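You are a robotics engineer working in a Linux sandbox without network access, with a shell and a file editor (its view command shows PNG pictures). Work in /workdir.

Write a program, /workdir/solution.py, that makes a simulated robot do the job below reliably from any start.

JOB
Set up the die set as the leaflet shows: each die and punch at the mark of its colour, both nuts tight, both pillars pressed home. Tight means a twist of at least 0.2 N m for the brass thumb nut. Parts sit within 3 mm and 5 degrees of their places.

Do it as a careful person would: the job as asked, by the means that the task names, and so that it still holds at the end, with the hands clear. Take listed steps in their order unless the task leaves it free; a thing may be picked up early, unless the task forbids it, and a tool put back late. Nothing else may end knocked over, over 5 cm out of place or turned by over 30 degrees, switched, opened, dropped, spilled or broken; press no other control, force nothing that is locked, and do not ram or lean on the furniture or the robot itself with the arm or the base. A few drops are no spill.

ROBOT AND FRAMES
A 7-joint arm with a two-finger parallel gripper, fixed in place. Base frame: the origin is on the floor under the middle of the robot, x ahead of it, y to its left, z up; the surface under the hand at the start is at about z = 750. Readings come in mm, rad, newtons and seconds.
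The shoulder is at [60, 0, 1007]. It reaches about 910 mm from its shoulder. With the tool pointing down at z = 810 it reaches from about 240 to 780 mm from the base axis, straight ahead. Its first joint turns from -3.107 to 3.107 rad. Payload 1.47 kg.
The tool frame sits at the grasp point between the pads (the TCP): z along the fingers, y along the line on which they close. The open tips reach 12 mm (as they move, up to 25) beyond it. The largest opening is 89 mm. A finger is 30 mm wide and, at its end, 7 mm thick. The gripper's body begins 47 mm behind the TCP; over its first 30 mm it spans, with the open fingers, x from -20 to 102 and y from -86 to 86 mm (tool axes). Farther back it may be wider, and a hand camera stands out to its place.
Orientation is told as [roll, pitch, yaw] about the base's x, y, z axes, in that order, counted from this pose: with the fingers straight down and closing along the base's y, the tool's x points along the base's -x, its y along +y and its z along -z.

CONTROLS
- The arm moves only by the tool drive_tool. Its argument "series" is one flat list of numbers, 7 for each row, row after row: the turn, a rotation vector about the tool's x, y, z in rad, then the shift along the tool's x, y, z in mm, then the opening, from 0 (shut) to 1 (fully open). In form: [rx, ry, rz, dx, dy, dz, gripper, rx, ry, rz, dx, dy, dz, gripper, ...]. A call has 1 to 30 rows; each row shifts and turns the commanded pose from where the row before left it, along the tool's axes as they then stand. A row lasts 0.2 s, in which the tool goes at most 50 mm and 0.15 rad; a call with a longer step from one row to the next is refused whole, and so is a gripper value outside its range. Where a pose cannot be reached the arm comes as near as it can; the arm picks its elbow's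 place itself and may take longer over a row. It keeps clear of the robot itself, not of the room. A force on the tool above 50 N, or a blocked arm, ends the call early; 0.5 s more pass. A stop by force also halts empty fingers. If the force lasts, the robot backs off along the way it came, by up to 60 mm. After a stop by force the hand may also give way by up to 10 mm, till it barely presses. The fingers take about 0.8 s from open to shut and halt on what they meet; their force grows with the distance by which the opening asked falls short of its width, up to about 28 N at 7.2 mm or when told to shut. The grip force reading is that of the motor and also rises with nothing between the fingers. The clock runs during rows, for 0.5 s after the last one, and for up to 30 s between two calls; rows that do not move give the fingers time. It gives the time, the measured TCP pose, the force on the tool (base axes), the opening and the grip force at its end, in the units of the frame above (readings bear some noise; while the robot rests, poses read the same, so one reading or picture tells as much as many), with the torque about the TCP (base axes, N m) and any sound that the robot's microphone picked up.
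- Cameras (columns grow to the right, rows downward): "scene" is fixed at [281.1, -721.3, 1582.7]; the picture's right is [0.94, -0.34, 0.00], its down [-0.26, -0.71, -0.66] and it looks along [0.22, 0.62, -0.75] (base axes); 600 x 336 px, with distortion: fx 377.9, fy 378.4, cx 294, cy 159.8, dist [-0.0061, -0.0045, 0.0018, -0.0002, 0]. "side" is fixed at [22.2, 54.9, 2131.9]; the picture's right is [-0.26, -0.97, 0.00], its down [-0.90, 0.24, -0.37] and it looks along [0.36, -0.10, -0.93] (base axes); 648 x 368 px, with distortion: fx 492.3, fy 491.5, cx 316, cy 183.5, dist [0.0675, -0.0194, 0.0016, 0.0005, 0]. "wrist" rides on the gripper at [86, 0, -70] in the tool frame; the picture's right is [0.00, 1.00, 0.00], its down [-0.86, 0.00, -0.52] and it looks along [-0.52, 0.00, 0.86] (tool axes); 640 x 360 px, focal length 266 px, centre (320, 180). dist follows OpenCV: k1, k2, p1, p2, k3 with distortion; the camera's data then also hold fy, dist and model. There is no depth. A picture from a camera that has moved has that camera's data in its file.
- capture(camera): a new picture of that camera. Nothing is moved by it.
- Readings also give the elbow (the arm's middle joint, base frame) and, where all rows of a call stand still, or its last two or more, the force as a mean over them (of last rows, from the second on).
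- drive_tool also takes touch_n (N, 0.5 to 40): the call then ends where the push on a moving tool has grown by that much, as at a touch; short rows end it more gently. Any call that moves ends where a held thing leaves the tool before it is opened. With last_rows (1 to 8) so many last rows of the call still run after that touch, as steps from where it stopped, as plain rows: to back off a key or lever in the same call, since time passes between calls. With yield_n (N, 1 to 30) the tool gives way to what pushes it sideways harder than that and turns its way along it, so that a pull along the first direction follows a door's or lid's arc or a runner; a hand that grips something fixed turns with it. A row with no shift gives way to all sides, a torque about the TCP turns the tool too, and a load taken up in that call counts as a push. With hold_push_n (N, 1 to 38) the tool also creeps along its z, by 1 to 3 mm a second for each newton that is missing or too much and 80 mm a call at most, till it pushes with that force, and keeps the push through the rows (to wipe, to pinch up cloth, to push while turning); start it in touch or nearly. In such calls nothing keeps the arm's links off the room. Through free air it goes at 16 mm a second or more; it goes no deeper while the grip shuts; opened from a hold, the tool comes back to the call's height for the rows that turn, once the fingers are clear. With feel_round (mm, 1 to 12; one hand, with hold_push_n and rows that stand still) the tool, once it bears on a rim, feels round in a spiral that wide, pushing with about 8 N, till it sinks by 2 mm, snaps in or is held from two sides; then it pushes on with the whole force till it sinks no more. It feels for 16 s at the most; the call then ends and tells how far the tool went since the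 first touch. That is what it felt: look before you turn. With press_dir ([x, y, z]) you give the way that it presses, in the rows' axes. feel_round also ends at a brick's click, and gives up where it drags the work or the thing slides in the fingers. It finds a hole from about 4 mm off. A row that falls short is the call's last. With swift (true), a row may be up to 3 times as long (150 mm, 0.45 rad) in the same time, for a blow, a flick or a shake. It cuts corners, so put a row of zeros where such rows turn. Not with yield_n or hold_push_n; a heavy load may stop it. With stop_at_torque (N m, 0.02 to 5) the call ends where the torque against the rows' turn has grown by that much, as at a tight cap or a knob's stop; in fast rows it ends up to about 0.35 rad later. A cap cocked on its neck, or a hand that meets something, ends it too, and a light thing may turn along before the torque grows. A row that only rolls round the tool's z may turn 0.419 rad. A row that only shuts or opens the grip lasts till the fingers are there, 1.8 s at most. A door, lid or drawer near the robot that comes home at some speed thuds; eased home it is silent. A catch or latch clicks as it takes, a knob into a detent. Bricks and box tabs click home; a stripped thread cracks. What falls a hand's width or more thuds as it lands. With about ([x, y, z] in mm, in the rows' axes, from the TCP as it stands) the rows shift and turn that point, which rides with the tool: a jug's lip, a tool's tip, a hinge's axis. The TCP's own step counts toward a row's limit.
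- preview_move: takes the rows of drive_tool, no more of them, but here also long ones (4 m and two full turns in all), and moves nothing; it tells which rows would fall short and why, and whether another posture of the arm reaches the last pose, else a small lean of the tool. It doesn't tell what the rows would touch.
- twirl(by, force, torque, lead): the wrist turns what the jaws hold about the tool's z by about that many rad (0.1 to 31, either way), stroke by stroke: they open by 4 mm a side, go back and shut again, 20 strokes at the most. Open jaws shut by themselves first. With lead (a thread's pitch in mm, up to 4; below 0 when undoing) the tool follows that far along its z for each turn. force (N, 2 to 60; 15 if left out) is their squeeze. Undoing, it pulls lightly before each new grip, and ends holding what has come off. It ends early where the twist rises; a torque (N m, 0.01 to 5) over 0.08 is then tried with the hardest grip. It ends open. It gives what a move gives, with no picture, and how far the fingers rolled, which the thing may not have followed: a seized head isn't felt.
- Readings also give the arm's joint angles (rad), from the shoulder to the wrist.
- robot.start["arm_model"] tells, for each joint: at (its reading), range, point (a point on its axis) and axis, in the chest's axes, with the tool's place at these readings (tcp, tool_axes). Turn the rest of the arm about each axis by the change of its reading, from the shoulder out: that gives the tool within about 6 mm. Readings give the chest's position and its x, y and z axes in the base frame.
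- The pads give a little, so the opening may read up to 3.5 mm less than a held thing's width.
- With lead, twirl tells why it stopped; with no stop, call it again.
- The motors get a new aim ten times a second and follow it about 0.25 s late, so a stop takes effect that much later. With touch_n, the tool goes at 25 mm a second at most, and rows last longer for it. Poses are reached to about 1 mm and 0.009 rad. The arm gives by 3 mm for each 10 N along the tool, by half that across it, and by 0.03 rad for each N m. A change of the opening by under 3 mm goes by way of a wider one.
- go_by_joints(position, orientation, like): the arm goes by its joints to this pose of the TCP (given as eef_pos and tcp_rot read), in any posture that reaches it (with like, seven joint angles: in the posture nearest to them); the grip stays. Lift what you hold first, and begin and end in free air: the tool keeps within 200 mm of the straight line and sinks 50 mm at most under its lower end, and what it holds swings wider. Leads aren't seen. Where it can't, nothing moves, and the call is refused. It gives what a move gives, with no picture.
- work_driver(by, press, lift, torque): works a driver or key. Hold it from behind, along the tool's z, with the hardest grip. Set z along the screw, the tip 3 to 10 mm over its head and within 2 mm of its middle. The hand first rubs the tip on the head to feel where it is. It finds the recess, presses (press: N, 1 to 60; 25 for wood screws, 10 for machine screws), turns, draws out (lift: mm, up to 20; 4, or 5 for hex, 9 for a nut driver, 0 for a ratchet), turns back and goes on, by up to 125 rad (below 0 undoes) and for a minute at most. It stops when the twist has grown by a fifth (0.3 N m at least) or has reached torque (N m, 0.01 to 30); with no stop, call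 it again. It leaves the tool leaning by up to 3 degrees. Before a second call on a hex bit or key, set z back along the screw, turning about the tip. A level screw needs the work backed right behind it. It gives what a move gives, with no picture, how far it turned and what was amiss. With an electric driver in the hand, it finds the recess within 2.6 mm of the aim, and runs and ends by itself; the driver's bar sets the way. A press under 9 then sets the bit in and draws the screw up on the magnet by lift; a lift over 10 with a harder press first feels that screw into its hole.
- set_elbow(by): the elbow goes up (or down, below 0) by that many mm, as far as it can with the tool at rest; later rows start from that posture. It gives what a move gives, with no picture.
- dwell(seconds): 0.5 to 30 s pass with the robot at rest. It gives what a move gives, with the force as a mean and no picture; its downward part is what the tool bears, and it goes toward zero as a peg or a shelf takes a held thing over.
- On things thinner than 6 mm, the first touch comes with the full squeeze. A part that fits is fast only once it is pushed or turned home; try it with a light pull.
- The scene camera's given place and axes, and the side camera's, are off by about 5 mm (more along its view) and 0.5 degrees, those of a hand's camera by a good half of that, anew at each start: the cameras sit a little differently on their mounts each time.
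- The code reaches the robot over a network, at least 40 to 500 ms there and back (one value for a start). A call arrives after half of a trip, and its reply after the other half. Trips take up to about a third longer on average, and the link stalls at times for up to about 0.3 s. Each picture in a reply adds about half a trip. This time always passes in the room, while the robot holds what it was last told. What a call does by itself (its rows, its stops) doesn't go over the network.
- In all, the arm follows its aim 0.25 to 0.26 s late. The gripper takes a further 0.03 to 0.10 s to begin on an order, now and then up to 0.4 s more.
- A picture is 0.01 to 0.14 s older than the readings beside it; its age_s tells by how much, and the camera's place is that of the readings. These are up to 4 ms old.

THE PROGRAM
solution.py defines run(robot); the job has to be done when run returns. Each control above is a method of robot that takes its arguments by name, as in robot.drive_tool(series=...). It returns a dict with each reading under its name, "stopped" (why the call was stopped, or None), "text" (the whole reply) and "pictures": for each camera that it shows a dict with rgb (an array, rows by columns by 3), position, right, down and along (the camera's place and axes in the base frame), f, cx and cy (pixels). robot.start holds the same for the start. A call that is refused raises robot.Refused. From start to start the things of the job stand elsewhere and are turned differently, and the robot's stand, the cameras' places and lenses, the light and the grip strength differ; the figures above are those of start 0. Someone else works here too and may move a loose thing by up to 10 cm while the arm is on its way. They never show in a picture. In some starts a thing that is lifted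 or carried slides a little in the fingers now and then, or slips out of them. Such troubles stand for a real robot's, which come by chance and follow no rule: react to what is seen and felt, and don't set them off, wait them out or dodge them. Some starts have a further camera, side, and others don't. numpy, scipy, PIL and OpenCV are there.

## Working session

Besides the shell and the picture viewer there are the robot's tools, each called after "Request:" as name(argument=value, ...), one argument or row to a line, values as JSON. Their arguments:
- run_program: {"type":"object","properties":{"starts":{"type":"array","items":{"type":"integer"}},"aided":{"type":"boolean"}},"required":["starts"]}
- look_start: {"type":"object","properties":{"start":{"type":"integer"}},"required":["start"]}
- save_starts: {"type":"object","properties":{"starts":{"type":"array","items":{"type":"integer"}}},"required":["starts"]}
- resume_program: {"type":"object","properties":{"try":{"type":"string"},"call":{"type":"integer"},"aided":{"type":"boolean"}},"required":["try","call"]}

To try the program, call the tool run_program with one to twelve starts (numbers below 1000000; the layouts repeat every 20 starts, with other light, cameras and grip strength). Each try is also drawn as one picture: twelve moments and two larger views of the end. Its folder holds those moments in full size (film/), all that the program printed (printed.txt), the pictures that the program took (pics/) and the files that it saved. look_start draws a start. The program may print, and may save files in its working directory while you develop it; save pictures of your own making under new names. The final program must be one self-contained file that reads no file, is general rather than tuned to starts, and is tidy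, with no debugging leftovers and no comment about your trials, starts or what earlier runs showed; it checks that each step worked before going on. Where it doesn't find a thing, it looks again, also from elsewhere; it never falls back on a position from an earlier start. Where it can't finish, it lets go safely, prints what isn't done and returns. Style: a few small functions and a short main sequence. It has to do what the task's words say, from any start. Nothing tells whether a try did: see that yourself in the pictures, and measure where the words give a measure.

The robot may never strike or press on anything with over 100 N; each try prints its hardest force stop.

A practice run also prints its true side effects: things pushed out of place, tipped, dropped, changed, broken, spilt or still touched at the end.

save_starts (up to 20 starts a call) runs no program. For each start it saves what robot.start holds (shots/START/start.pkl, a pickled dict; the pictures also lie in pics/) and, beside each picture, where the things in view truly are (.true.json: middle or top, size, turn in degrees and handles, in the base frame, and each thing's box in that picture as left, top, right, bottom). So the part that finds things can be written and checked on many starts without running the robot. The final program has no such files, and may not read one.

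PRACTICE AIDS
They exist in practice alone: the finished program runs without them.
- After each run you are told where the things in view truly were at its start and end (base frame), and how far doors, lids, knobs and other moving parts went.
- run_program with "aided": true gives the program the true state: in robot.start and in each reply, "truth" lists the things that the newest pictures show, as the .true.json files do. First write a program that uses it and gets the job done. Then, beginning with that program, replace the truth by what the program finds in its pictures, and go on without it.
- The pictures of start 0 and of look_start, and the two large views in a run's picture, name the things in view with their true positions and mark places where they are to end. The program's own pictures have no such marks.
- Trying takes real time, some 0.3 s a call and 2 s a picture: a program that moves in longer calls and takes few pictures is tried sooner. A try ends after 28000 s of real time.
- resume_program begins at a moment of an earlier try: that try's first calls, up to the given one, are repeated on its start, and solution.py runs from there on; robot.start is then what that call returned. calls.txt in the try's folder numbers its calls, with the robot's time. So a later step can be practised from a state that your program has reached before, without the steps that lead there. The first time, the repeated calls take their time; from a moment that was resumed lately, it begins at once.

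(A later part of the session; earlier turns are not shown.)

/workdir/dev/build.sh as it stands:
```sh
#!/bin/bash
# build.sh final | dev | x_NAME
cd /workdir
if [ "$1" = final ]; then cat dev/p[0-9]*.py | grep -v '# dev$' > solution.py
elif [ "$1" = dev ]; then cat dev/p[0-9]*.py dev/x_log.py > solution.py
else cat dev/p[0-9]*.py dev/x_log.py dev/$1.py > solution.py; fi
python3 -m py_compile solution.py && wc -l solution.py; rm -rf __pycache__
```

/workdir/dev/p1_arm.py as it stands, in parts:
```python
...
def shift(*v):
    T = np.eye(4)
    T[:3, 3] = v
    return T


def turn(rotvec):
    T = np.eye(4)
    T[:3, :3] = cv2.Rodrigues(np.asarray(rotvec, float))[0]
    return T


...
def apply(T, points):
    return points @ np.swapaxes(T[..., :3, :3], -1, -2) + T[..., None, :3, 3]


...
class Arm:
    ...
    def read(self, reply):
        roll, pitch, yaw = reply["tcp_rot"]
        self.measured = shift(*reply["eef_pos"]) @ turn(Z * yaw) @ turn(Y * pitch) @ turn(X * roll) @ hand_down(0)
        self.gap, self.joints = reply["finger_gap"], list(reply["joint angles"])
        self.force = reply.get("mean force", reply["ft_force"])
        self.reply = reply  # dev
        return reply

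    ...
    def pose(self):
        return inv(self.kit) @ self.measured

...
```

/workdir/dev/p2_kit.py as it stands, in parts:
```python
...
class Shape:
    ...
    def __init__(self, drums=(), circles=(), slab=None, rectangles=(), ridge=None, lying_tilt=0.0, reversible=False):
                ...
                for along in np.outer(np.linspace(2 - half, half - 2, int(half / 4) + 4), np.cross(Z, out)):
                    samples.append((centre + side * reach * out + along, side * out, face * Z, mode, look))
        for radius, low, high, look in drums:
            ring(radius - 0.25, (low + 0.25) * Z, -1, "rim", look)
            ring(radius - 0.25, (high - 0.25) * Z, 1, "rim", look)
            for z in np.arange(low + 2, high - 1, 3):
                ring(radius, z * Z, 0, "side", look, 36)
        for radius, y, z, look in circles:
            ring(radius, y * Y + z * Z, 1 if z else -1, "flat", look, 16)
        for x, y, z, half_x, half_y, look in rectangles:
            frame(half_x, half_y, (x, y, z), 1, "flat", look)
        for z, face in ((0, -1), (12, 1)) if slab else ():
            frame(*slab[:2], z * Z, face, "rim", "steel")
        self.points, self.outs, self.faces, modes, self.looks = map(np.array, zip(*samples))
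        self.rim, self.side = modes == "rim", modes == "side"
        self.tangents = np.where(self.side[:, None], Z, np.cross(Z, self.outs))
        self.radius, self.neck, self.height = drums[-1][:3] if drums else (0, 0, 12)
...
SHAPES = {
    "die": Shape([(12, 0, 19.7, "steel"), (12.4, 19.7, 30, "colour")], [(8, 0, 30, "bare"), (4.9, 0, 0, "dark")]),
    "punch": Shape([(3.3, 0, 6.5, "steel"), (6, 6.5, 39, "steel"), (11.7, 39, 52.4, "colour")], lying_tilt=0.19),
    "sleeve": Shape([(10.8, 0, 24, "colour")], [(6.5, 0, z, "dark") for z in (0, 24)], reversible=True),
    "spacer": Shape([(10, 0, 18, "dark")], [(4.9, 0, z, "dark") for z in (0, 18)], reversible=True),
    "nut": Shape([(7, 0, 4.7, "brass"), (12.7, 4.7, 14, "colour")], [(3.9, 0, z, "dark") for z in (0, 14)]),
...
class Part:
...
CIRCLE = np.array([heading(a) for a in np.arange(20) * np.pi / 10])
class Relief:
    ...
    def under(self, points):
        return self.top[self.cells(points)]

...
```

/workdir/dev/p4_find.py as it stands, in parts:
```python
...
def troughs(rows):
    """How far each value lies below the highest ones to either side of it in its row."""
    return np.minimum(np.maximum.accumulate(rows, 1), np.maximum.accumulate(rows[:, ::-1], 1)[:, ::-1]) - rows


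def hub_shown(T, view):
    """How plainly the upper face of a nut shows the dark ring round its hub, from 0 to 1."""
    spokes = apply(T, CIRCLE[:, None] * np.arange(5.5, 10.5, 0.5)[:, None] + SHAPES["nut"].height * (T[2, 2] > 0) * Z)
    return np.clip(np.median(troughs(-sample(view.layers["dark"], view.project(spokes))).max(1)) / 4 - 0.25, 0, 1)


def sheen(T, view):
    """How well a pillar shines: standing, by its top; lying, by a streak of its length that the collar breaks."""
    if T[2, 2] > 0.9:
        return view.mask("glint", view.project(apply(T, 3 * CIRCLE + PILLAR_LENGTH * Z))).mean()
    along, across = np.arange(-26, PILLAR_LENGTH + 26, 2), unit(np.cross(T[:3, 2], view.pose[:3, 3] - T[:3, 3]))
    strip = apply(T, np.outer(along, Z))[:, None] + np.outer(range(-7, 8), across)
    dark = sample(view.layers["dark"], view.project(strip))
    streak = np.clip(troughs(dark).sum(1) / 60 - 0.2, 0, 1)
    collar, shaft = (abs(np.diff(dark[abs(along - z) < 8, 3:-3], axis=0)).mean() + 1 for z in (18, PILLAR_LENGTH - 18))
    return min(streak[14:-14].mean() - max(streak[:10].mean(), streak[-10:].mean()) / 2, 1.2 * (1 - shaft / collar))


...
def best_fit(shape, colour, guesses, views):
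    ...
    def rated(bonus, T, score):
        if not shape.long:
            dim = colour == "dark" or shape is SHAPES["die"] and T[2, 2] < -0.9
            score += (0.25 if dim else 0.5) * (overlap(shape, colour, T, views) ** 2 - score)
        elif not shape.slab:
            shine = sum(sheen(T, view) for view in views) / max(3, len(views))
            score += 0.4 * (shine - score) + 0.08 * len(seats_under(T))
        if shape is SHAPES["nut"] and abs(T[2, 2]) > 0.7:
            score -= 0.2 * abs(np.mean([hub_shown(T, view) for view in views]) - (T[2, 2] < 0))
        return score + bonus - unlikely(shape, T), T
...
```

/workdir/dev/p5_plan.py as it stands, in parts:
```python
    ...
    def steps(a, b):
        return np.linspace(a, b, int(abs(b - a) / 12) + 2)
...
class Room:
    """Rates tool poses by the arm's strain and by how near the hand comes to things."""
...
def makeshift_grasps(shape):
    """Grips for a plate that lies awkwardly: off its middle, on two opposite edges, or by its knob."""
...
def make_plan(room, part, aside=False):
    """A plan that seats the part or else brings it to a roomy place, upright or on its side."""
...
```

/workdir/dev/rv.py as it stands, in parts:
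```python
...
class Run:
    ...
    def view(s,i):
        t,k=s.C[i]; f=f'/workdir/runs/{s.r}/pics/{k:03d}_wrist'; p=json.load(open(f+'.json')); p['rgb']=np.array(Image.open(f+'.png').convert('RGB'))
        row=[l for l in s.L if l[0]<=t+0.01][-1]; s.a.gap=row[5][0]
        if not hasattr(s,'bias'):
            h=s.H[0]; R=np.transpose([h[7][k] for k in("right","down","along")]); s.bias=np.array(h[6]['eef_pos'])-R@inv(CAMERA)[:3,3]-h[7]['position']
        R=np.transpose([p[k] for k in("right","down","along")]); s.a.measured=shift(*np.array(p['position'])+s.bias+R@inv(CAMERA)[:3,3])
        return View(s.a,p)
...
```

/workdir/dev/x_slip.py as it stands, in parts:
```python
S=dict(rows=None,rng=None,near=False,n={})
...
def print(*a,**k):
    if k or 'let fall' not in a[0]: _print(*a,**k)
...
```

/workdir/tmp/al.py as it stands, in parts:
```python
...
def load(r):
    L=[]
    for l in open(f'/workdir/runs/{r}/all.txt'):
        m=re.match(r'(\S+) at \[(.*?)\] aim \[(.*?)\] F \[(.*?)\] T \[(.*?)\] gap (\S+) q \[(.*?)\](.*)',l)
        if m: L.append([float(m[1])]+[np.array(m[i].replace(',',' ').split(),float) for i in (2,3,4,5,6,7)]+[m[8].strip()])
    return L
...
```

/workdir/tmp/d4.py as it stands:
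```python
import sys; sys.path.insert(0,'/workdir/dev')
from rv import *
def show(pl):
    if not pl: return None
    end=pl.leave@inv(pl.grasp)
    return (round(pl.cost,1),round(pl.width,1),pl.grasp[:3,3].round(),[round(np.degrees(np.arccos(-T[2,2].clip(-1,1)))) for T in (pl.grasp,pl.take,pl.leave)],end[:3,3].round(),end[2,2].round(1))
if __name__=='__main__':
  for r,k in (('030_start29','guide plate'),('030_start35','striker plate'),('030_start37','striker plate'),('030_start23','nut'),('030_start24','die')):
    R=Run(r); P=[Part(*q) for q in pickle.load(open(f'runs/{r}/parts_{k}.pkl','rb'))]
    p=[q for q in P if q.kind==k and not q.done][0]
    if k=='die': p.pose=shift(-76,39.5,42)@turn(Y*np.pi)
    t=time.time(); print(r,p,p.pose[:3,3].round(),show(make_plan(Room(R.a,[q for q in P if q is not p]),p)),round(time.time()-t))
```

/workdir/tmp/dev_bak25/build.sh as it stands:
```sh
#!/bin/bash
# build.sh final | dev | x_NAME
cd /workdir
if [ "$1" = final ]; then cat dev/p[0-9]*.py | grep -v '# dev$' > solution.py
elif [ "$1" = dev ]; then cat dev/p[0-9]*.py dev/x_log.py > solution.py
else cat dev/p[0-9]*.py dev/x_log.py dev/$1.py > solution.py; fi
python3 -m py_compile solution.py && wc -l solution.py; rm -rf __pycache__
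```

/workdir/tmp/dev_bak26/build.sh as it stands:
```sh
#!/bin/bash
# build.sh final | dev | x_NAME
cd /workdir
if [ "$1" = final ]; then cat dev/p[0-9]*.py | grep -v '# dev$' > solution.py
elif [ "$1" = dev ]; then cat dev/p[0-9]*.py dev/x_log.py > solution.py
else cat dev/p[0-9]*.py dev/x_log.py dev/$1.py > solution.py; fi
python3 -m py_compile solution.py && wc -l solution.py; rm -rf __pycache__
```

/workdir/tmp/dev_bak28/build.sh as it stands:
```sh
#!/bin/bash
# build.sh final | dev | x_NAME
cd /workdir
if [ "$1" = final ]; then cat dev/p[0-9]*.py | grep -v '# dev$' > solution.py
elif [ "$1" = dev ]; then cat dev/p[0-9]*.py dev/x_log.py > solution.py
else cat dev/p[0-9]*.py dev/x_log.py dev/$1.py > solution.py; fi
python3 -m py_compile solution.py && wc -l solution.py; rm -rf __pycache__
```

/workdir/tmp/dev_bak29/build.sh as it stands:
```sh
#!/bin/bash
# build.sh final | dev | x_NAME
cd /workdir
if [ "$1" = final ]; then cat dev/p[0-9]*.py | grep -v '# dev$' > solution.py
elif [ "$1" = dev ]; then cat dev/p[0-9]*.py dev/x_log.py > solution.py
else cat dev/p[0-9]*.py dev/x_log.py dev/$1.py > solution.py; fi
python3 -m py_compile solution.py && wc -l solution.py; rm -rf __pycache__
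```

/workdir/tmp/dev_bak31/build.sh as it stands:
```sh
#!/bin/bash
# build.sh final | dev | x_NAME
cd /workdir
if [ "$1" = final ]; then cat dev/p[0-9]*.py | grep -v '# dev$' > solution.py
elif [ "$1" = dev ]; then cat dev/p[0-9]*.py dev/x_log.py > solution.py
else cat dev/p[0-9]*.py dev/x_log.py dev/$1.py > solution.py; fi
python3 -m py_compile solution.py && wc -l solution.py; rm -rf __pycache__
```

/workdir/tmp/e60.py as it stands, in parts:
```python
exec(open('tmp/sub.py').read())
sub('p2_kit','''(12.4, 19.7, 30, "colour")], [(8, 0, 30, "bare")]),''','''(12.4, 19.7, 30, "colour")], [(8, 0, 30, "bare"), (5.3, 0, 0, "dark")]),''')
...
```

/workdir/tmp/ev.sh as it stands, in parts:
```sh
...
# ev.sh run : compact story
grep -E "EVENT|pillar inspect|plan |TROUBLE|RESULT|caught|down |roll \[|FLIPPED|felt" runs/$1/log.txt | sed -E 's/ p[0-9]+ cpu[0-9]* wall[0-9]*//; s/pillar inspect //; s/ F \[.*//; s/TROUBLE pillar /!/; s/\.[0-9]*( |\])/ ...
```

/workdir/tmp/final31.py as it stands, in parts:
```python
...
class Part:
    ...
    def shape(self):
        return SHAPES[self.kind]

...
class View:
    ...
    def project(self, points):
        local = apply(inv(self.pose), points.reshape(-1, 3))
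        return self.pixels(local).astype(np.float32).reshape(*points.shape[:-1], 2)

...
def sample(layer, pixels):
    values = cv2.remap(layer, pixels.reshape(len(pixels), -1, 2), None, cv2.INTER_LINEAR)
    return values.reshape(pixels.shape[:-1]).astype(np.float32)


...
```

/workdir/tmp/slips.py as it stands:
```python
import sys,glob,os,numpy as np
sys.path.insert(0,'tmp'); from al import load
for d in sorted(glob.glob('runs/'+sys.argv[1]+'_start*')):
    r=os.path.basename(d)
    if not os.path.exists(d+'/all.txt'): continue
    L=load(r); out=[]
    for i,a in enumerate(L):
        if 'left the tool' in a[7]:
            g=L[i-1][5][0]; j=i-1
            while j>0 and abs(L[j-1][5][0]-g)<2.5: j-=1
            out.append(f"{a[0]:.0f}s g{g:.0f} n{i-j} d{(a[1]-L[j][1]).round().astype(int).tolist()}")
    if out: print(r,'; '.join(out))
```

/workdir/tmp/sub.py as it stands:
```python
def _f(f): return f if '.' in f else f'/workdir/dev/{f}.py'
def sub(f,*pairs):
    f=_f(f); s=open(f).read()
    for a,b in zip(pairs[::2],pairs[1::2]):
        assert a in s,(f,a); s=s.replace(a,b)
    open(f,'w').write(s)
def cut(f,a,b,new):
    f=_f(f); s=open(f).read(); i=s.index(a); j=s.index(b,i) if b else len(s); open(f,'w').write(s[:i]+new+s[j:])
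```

```bash
cd /workdir && python3 - <<'E'
exec(open('tmp/sub.py').read())
cut('p4_find','def hub_shown','def sheen','''def hub_shown(T, views):
    """How plainly the upper face of a nut shows the dark ring round its hub, from 0 to 1."""
    spokes = apply(T, CIRCLE[:, None] * np.arange(5.5, 10.5, 0.5)[:, None] + SHAPES["nut"].height * (T[2, 2] > 0) * Z)
    rings = [np.median(troughs(-sample(view.layers["dark"], view.project(spokes))).max(1)) for view in views]
    return np.interp(np.mean(rings), (1, 3), (0, 1))


''')
sub('p4_find','0.2 * abs(np.mean([hub_shown(T, view) for view in views]) - (T[2, 2] < 0))','0.15 * abs(hub_shown(T, views) - (T[2, 2] < 0))')
sub('p2_kit','(4.9, 0, 0, "dark")]),','(4.9, 0, 0.3, "dark")]),','1 if z else -1','1 if z > 1 else -1')
E
cat > tmp/d6.py <<'E'
import sys; sys.path.insert(0,'/workdir/tmp')
from d4 import *
r,k='030_start23','nut'
R=Run(r); P=[Part(*q) for q in pickle.load(open(f'runs/{r}/parts_{k}.pkl','rb'))]
p=[q for q in P if q.kind==k and not q.done][0]; g=[q for q in P if q.kind=='guide plate'][0]
room=Room(R.a,[q for q in P if q is not p]); print(g.pose[:3,3],g.pose[2,:3]*100,room.relief.under(np.array([[20,88,0],[20,60,0]])),p.pose)
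for dz in (0,1,2):
    p.pose=shift(0,88,80+dz)@turn(X*np.pi); print(dz,show(make_plan(room,p)))
E
python3 tmp/d6.py | sed 's/np.float64//g'
```

```text
[-0.4 -0.3 54. ] [  0.   0. 100.] [66. 70.] [[ 1.  0.  0.  0.]
 [ 0. -1. -0. 88.]
 [ 0.  0. -1. 80.]
 [ 0.  0.  0.  1.]]
0 None
1 ((16.5), 25.4, array([ -0., -16., -11.]), [115, 65, 25], array([-120.,  257.,   28.]), (0.0))
2 ((16.0), 25.4, array([ -0., -16., -11.]), [115, 65, 25], array([-120.,  257.,   28.]), (0.0))
```

```bash
cd /workdir && awk '$2>488 && $2<503' runs/030_start24/calls.txt | cut -c1-80; echo; grep -A2 "EVENT drop guide" runs/030_start29/log.txt | cut -c1-80; cat > dev/x_first.py <<'E'

_assemble=assemble
def assemble(bench,steps):
    _assemble(bench,steps[:FIRST])
FIRST=1
E
dev/build.sh dev; awk 'length>120 && !/# dev/{print FILENAME": "FNR": "length}' dev/p*.py; OMP_NUM_THREADS=1 timeout 560 python3 -u dev/mock.py; dev/build.sh x_first
```

```text
264 488.5 s drive_tool
265 489.6 s go_by_joints
266 491.5 s drive_tool
267 493.2 s drive_tool
268 494.3 s go_by_joints
269 496.8 s drive_tool
270 498.3 s drive_tool
271 500.7 s go_by_joints

EVENT drop guide plate [ -0.3   0.4 125.7]
TROUBLE guide plate let fall
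   trouble 660.8 [  0.1   0.9 155.4] F [ 0.5  0.6 -0.6] gap 0.0  
1446 solution.py
yellow die: the grip missed
yellow die: the grip missed
The die set is put together.
calls 626 pictures 111 164 s
1451 solution.py
```

Request:
resume_program(
  try="030_start24",
  call=268,
)

```text
start 24: the program ran to its end; ended at 1336 s after 460 calls; force stops 0; side effects: none; picture: runs/032_start24/film.png
truly, at the start (base frame, mm): red die middle [582.0, 230.0, 777.0], turned -50.0 degrees; stripper sleeve middle [450.0, 126.0, 762.0], turned -65.0 degrees; red punch middle [784.0, 184.0, 776.0], turned -108.0 degrees; yellow die middle [576.0, 6.0, 777.0], turned 32.0 degrees; stripper sleeve middle [581.0, 145.0, 774.0], turned 56.0 degrees; yellow punch middle [756.0, 265.0, 788.0], turned -17.0 degrees; green die middle [489.0, 274.0, 777.0], turned 0.0 degrees; stripper sleeve middle [457.0, 328.0, 762.0], turned 22.0 degrees; green punch middle [689.0, 76.0, 788.0], turned -154.0 degrees; blue die middle [507.0, 155.0, 777.0], turned 129.0 degrees; stripper sleeve middle [616.0, 82.0, 774.0], turned -148.0 degrees; blue punch middle [735.0, 221.0, 788.0], turned 20.0 degrees; guide plate middle [524.0, -377.0, 778.0], turned -90.0 degrees; spacer ring middle [525.0, -69.0, 771.0], turned -166.0 degrees; spacer ring middle [736.0, -215.0, 771.0], turned -104.0 degrees; striker plate middle [429.0, -97.0, 777.0], turned 81.0 degrees
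truly, at the end (base frame, mm): red die middle [662.0, -41.0, 783.0], turned -110.0 degrees; stripper sleeve middle [450.0, 126.0, 762.0], turned -65.0 degrees; red punch middle [784.0, 184.0, 776.0], turned -108.0 degrees; yellow die middle [662.0, -77.0, 783.0], turned -34.0 degrees; stripper sleeve middle [581.0, 145.0, 774.0], turned 56.0 degrees; yellow punch middle [756.0, 265.0, 788.0], turned -17.0 degrees; green die middle [661.0, -113.0, 783.0], turned -57.0 degrees; stripper sleeve middle [457.0, 328.0, 762.0], turned 22.0 degrees; green punch middle [689.0, 76.0, 788.0], turned -154.0 degrees; blue die middle [662.0, -149.0, 783.0], turned 52.0 degrees; stripper sleeve middle [616.0, 82.0, 774.0], turned -148.0 degrees; blue punch middle [735.0, 221.0, 788.0], turned 20.0 degrees; guide plate middle [524.0, -377.0, 778.0], turned -90.0 degrees; spacer ring middle [525.0, -69.0, 771.0], turned -166.0 degrees; spacer ring middle [736.0, -215.0, 771.0], turned -104.0 degrees; striker plate middle [429.0, -97.0, 777.0], turned 81.0 degrees
green die: it is not to be found
Not done: spacer, spacer, guide plate, nut, nut, pillar, pillar, sleeve, sleeve, sleeve, sleeve, red punch, yellow punch, green punch, blue punch, striker plate
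```

```bash
cd /workdir && grep -E "green die|plan|lumps green" runs/032_start24/log.txt | sed -e 's/ cpu[0-9]* wall[0-9]*//; s/  */ /g' | cut -c1-140 | head -24; awk '$2>659 && $2<667' runs/030_start29/calls.txt | cut -c1-80; sed -i 's/^FIRST=1/FIRST=3/' dev/x_first.py; dev/build.sh x_first
```

```text
 lumps green [([27.0, 171.0, 58.0], {'punch': 0.88, 'die': 0.43}), ([-38.0, -18.0, 32.0], {'punch': 0.39, 'die': 0.33})]
 lumps green []
 lumps green []
 lumps green []
TROUBLE green die it is not to be found
 lumps green []
 lumps green [([-76.0, 40.0, 17.0], {'die': 0.61})]
 round green die 0.6
[1031s p93] green die inspect [-76.2 39.4 42.2] tilt 180
 round green die 0.59
[1129s p113] green die inspect [-75.9 39.4 42.2] tilt 180
 plan 14.5 w 24 pitch 120.0 lean 60.0 30.0 to [-120. 155. 24.6] 0.0
 round green die 0.84
[1198s p117] green die inspect [-121.3 155.6 24.6] tilt 90
 plan 7.4 w 24.8 pitch 30.0 lean 60.0 30.0 to [ 0. -18. 27.] 1.0
 round green die 0.77
[1260s p120] green die inspect [ -0.5 -17.9 17.6] tilt 0
 plan 0.8 w 24.8 pitch 0.0 lean 0.0 0.0 to [ 0. -54. 18.] 1.0
369 659.9 s drive_tool
370 660.8 s go_by_joints
371 663.2 s drive_tool
372 664.5 s drive_tool
1451 solution.py
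```

Request:
resume_program(
  try="030_start29",
  call=370,
)

```text
start 29: the program ran to its end; ended at 996 s after 170 calls; force stops 0; side effects: none; picture: runs/033_start29/film.png
truly, at the start (base frame, mm): red die middle [527.0, 215.0, 777.0], turned -90.0 degrees; stripper sleeve middle [781.0, 238.0, 760.0], turned 91.0 degrees; red punch middle [646.0, 177.0, 771.0], turned -84.0 degrees; yellow die middle [469.0, 119.0, 777.0], turned -162.0 degrees; stripper sleeve middle [479.0, 169.0, 774.0], turned -113.0 degrees; yellow punch middle [749.0, 337.0, 776.0], turned 178.0 degrees; green die middle [479.0, 241.0, 777.0], turned 127.0 degrees; stripper sleeve middle [581.0, 10.0, 774.0], turned -85.0 degrees; green punch middle [724.0, 96.0, 788.0], turned 103.0 degrees; blue die middle [527.0, 160.0, 777.0], turned -90.0 degrees; stripper sleeve middle [645.0, 287.0, 774.0], turned 142.0 degrees; blue punch middle [662.0, 224.0, 788.0], turned -152.0 degrees; guide plate middle [524.0, -377.0, 778.0], turned -90.0 degrees; spacer ring middle [655.0, -278.0, 771.0], turned -167.0 degrees; spacer ring middle [474.0, -151.0, 771.0], turned 107.0 degrees; striker plate middle [524.0, -95.0, 791.0], turned -90.0 degrees
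truly, at the end (base frame, mm): red die middle [662.0, -41.0, 783.0], turned -133.0 degrees; stripper sleeve middle [781.0, 238.0, 760.0], turned 91.0 degrees; red punch middle [646.0, 177.0, 771.0], turned -84.0 degrees; yellow die middle [662.0, -77.0, 783.0], turned 114.0 degrees; stripper sleeve middle [479.0, 169.0, 774.0], turned -113.0 degrees; yellow punch middle [749.0, 337.0, 776.0], turned 178.0 degrees; green die middle [662.0, -113.0, 783.0], turned 50.0 degrees; stripper sleeve middle [581.0, 10.0, 774.0], turned -85.0 degrees; green punch middle [724.0, 96.0, 788.0], turned 103.0 degrees; blue die middle [662.0, -150.0, 783.0], turned -173.0 degrees; stripper sleeve middle [645.0, 287.0, 774.0], turned 142.0 degrees; blue punch middle [662.0, 224.0, 788.0], turned -152.0 degrees; guide plate middle [662.0, -96.0, 812.0], turned -90.0 degrees; spacer ring middle [662.0, -184.0, 795.0], turned 105.0 degrees; spacer ring middle [662.0, -7.0, 795.0], turned 23.0 degrees; striker plate middle [523.0, -95.0, 791.0], turned -90.0 degrees
Not done: nut, nut, pillar, pillar, sleeve, sleeve, sleeve, sleeve, red punch, yellow punch, green punch, blue punch, striker plate
```

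```bash
cd /workdir && tail -12 runs/033_start29/log.txt | sed -e 's/ cpu[0-9]* wall[0-9]*//; s/  */ /g' | cut -c1-160; python3 tmp/slips.py 029 | cut -c1-150 | head -24
```

```text
[884s p36] blue die inspect [ -0.1 -54.5 16.7] tilt 0
 round spacer 0.79
[898s p39] spacer inspect [ 0.2 88.5 35. ] tilt 0
 round spacer 0.78
[910s p42] spacer inspect [ 0.1 -88.7 34.5] tilt 0
 bar 0.8
[928s p46] guide plate inspect [-105.1 -20.4 24.4] tilt 30
 plan 12.0 w 49.47726750741193 pitch 14.0 lean 16.0 14.0 to [ 0. 0. 54.] 1.0
 at take 949.4 [ 0.2 -0.3 0.3] F [ 0.4 0.3 -0.2] gap 56.7 
 down 963.2 [ 0. -0.2 0.2] F [-0.5 0.5 -2.6] gap 49.4 stopped in row 15: the force on the tool changed by as much as was ask 
 bar 0.8
[983s p49] guide plate inspect [ 0.2 -0.2 53.7] tilt 0
029_start132 1688s g0 n2 d[0, 0, 0]
029_start134 1908s g12 n2 d[-184, 38, 97]
029_start140 310s g26 n2 d[-1, -2, 68]; 770s g0 n1 d[1, 0, 1]; 2518s g24 n1 d[0, 0, 25]
029_start142 449s g24 n2 d[294, -159, 94]; 718s g25 n2 d[74, -174, 84]
029_start145 290s g24 n2 d[61, -156, 98]; 606s g18 n1 d[0, -1, 24]; 798s g18 n2 d[236, 319, 107]; 2275s g24 n2 d[3, -174, 155]
029_start147 294s g0 n1 d[0, 0, 0]; 453s g24 n2 d[29, -38, 83]; 783s g25 n2 d[104, -197, 97]; 1110s g20 n1 d[0, -1, 29]; 2254s g22 n2 d[3, -60, 153]
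```

```bash
cd /workdir && cp dev/x_slip.py dev/x_slip2.py && cat >> dev/x_slip2.py <<'E'
_grasps,_make_plan=grasps,make_plan
def grasps(shape):
    if shape.slab and S.get('force'):
        return sorted([g for g in makeshift_grasps(shape) if (g[2]<30 if shape.drums else g[2]<49 and abs((g[1]@shift(0,0,20))[1,3])>40)],key=lambda g:g[0])
    return _grasps(shape)
def make_plan(room,part,aside=False):
    S['force']=bool(part.shape.slab) and S['rng'].random()<.6
    p=_make_plan(room,part,aside)
    if p is None and S['force']: S['force']=False; p=_make_plan(room,part,aside)
    return p
E
dev/build.sh x_slip2; cp -r dev tmp/dev_bak34
python3 - <<'E'
import os; os.makedirs('/tmp/mock',exist_ok=True); os.chdir('/tmp/mock')
G={'__name__':'__main__'}; exec(open('/workdir/solution.py').read(),G); G['S']['force']=True
print([len(G['grasps'](G['SHAPES'][k])) for k in('guide plate','striker plate')])
E
```

```text
1498 solution.py
[36, 54]
```

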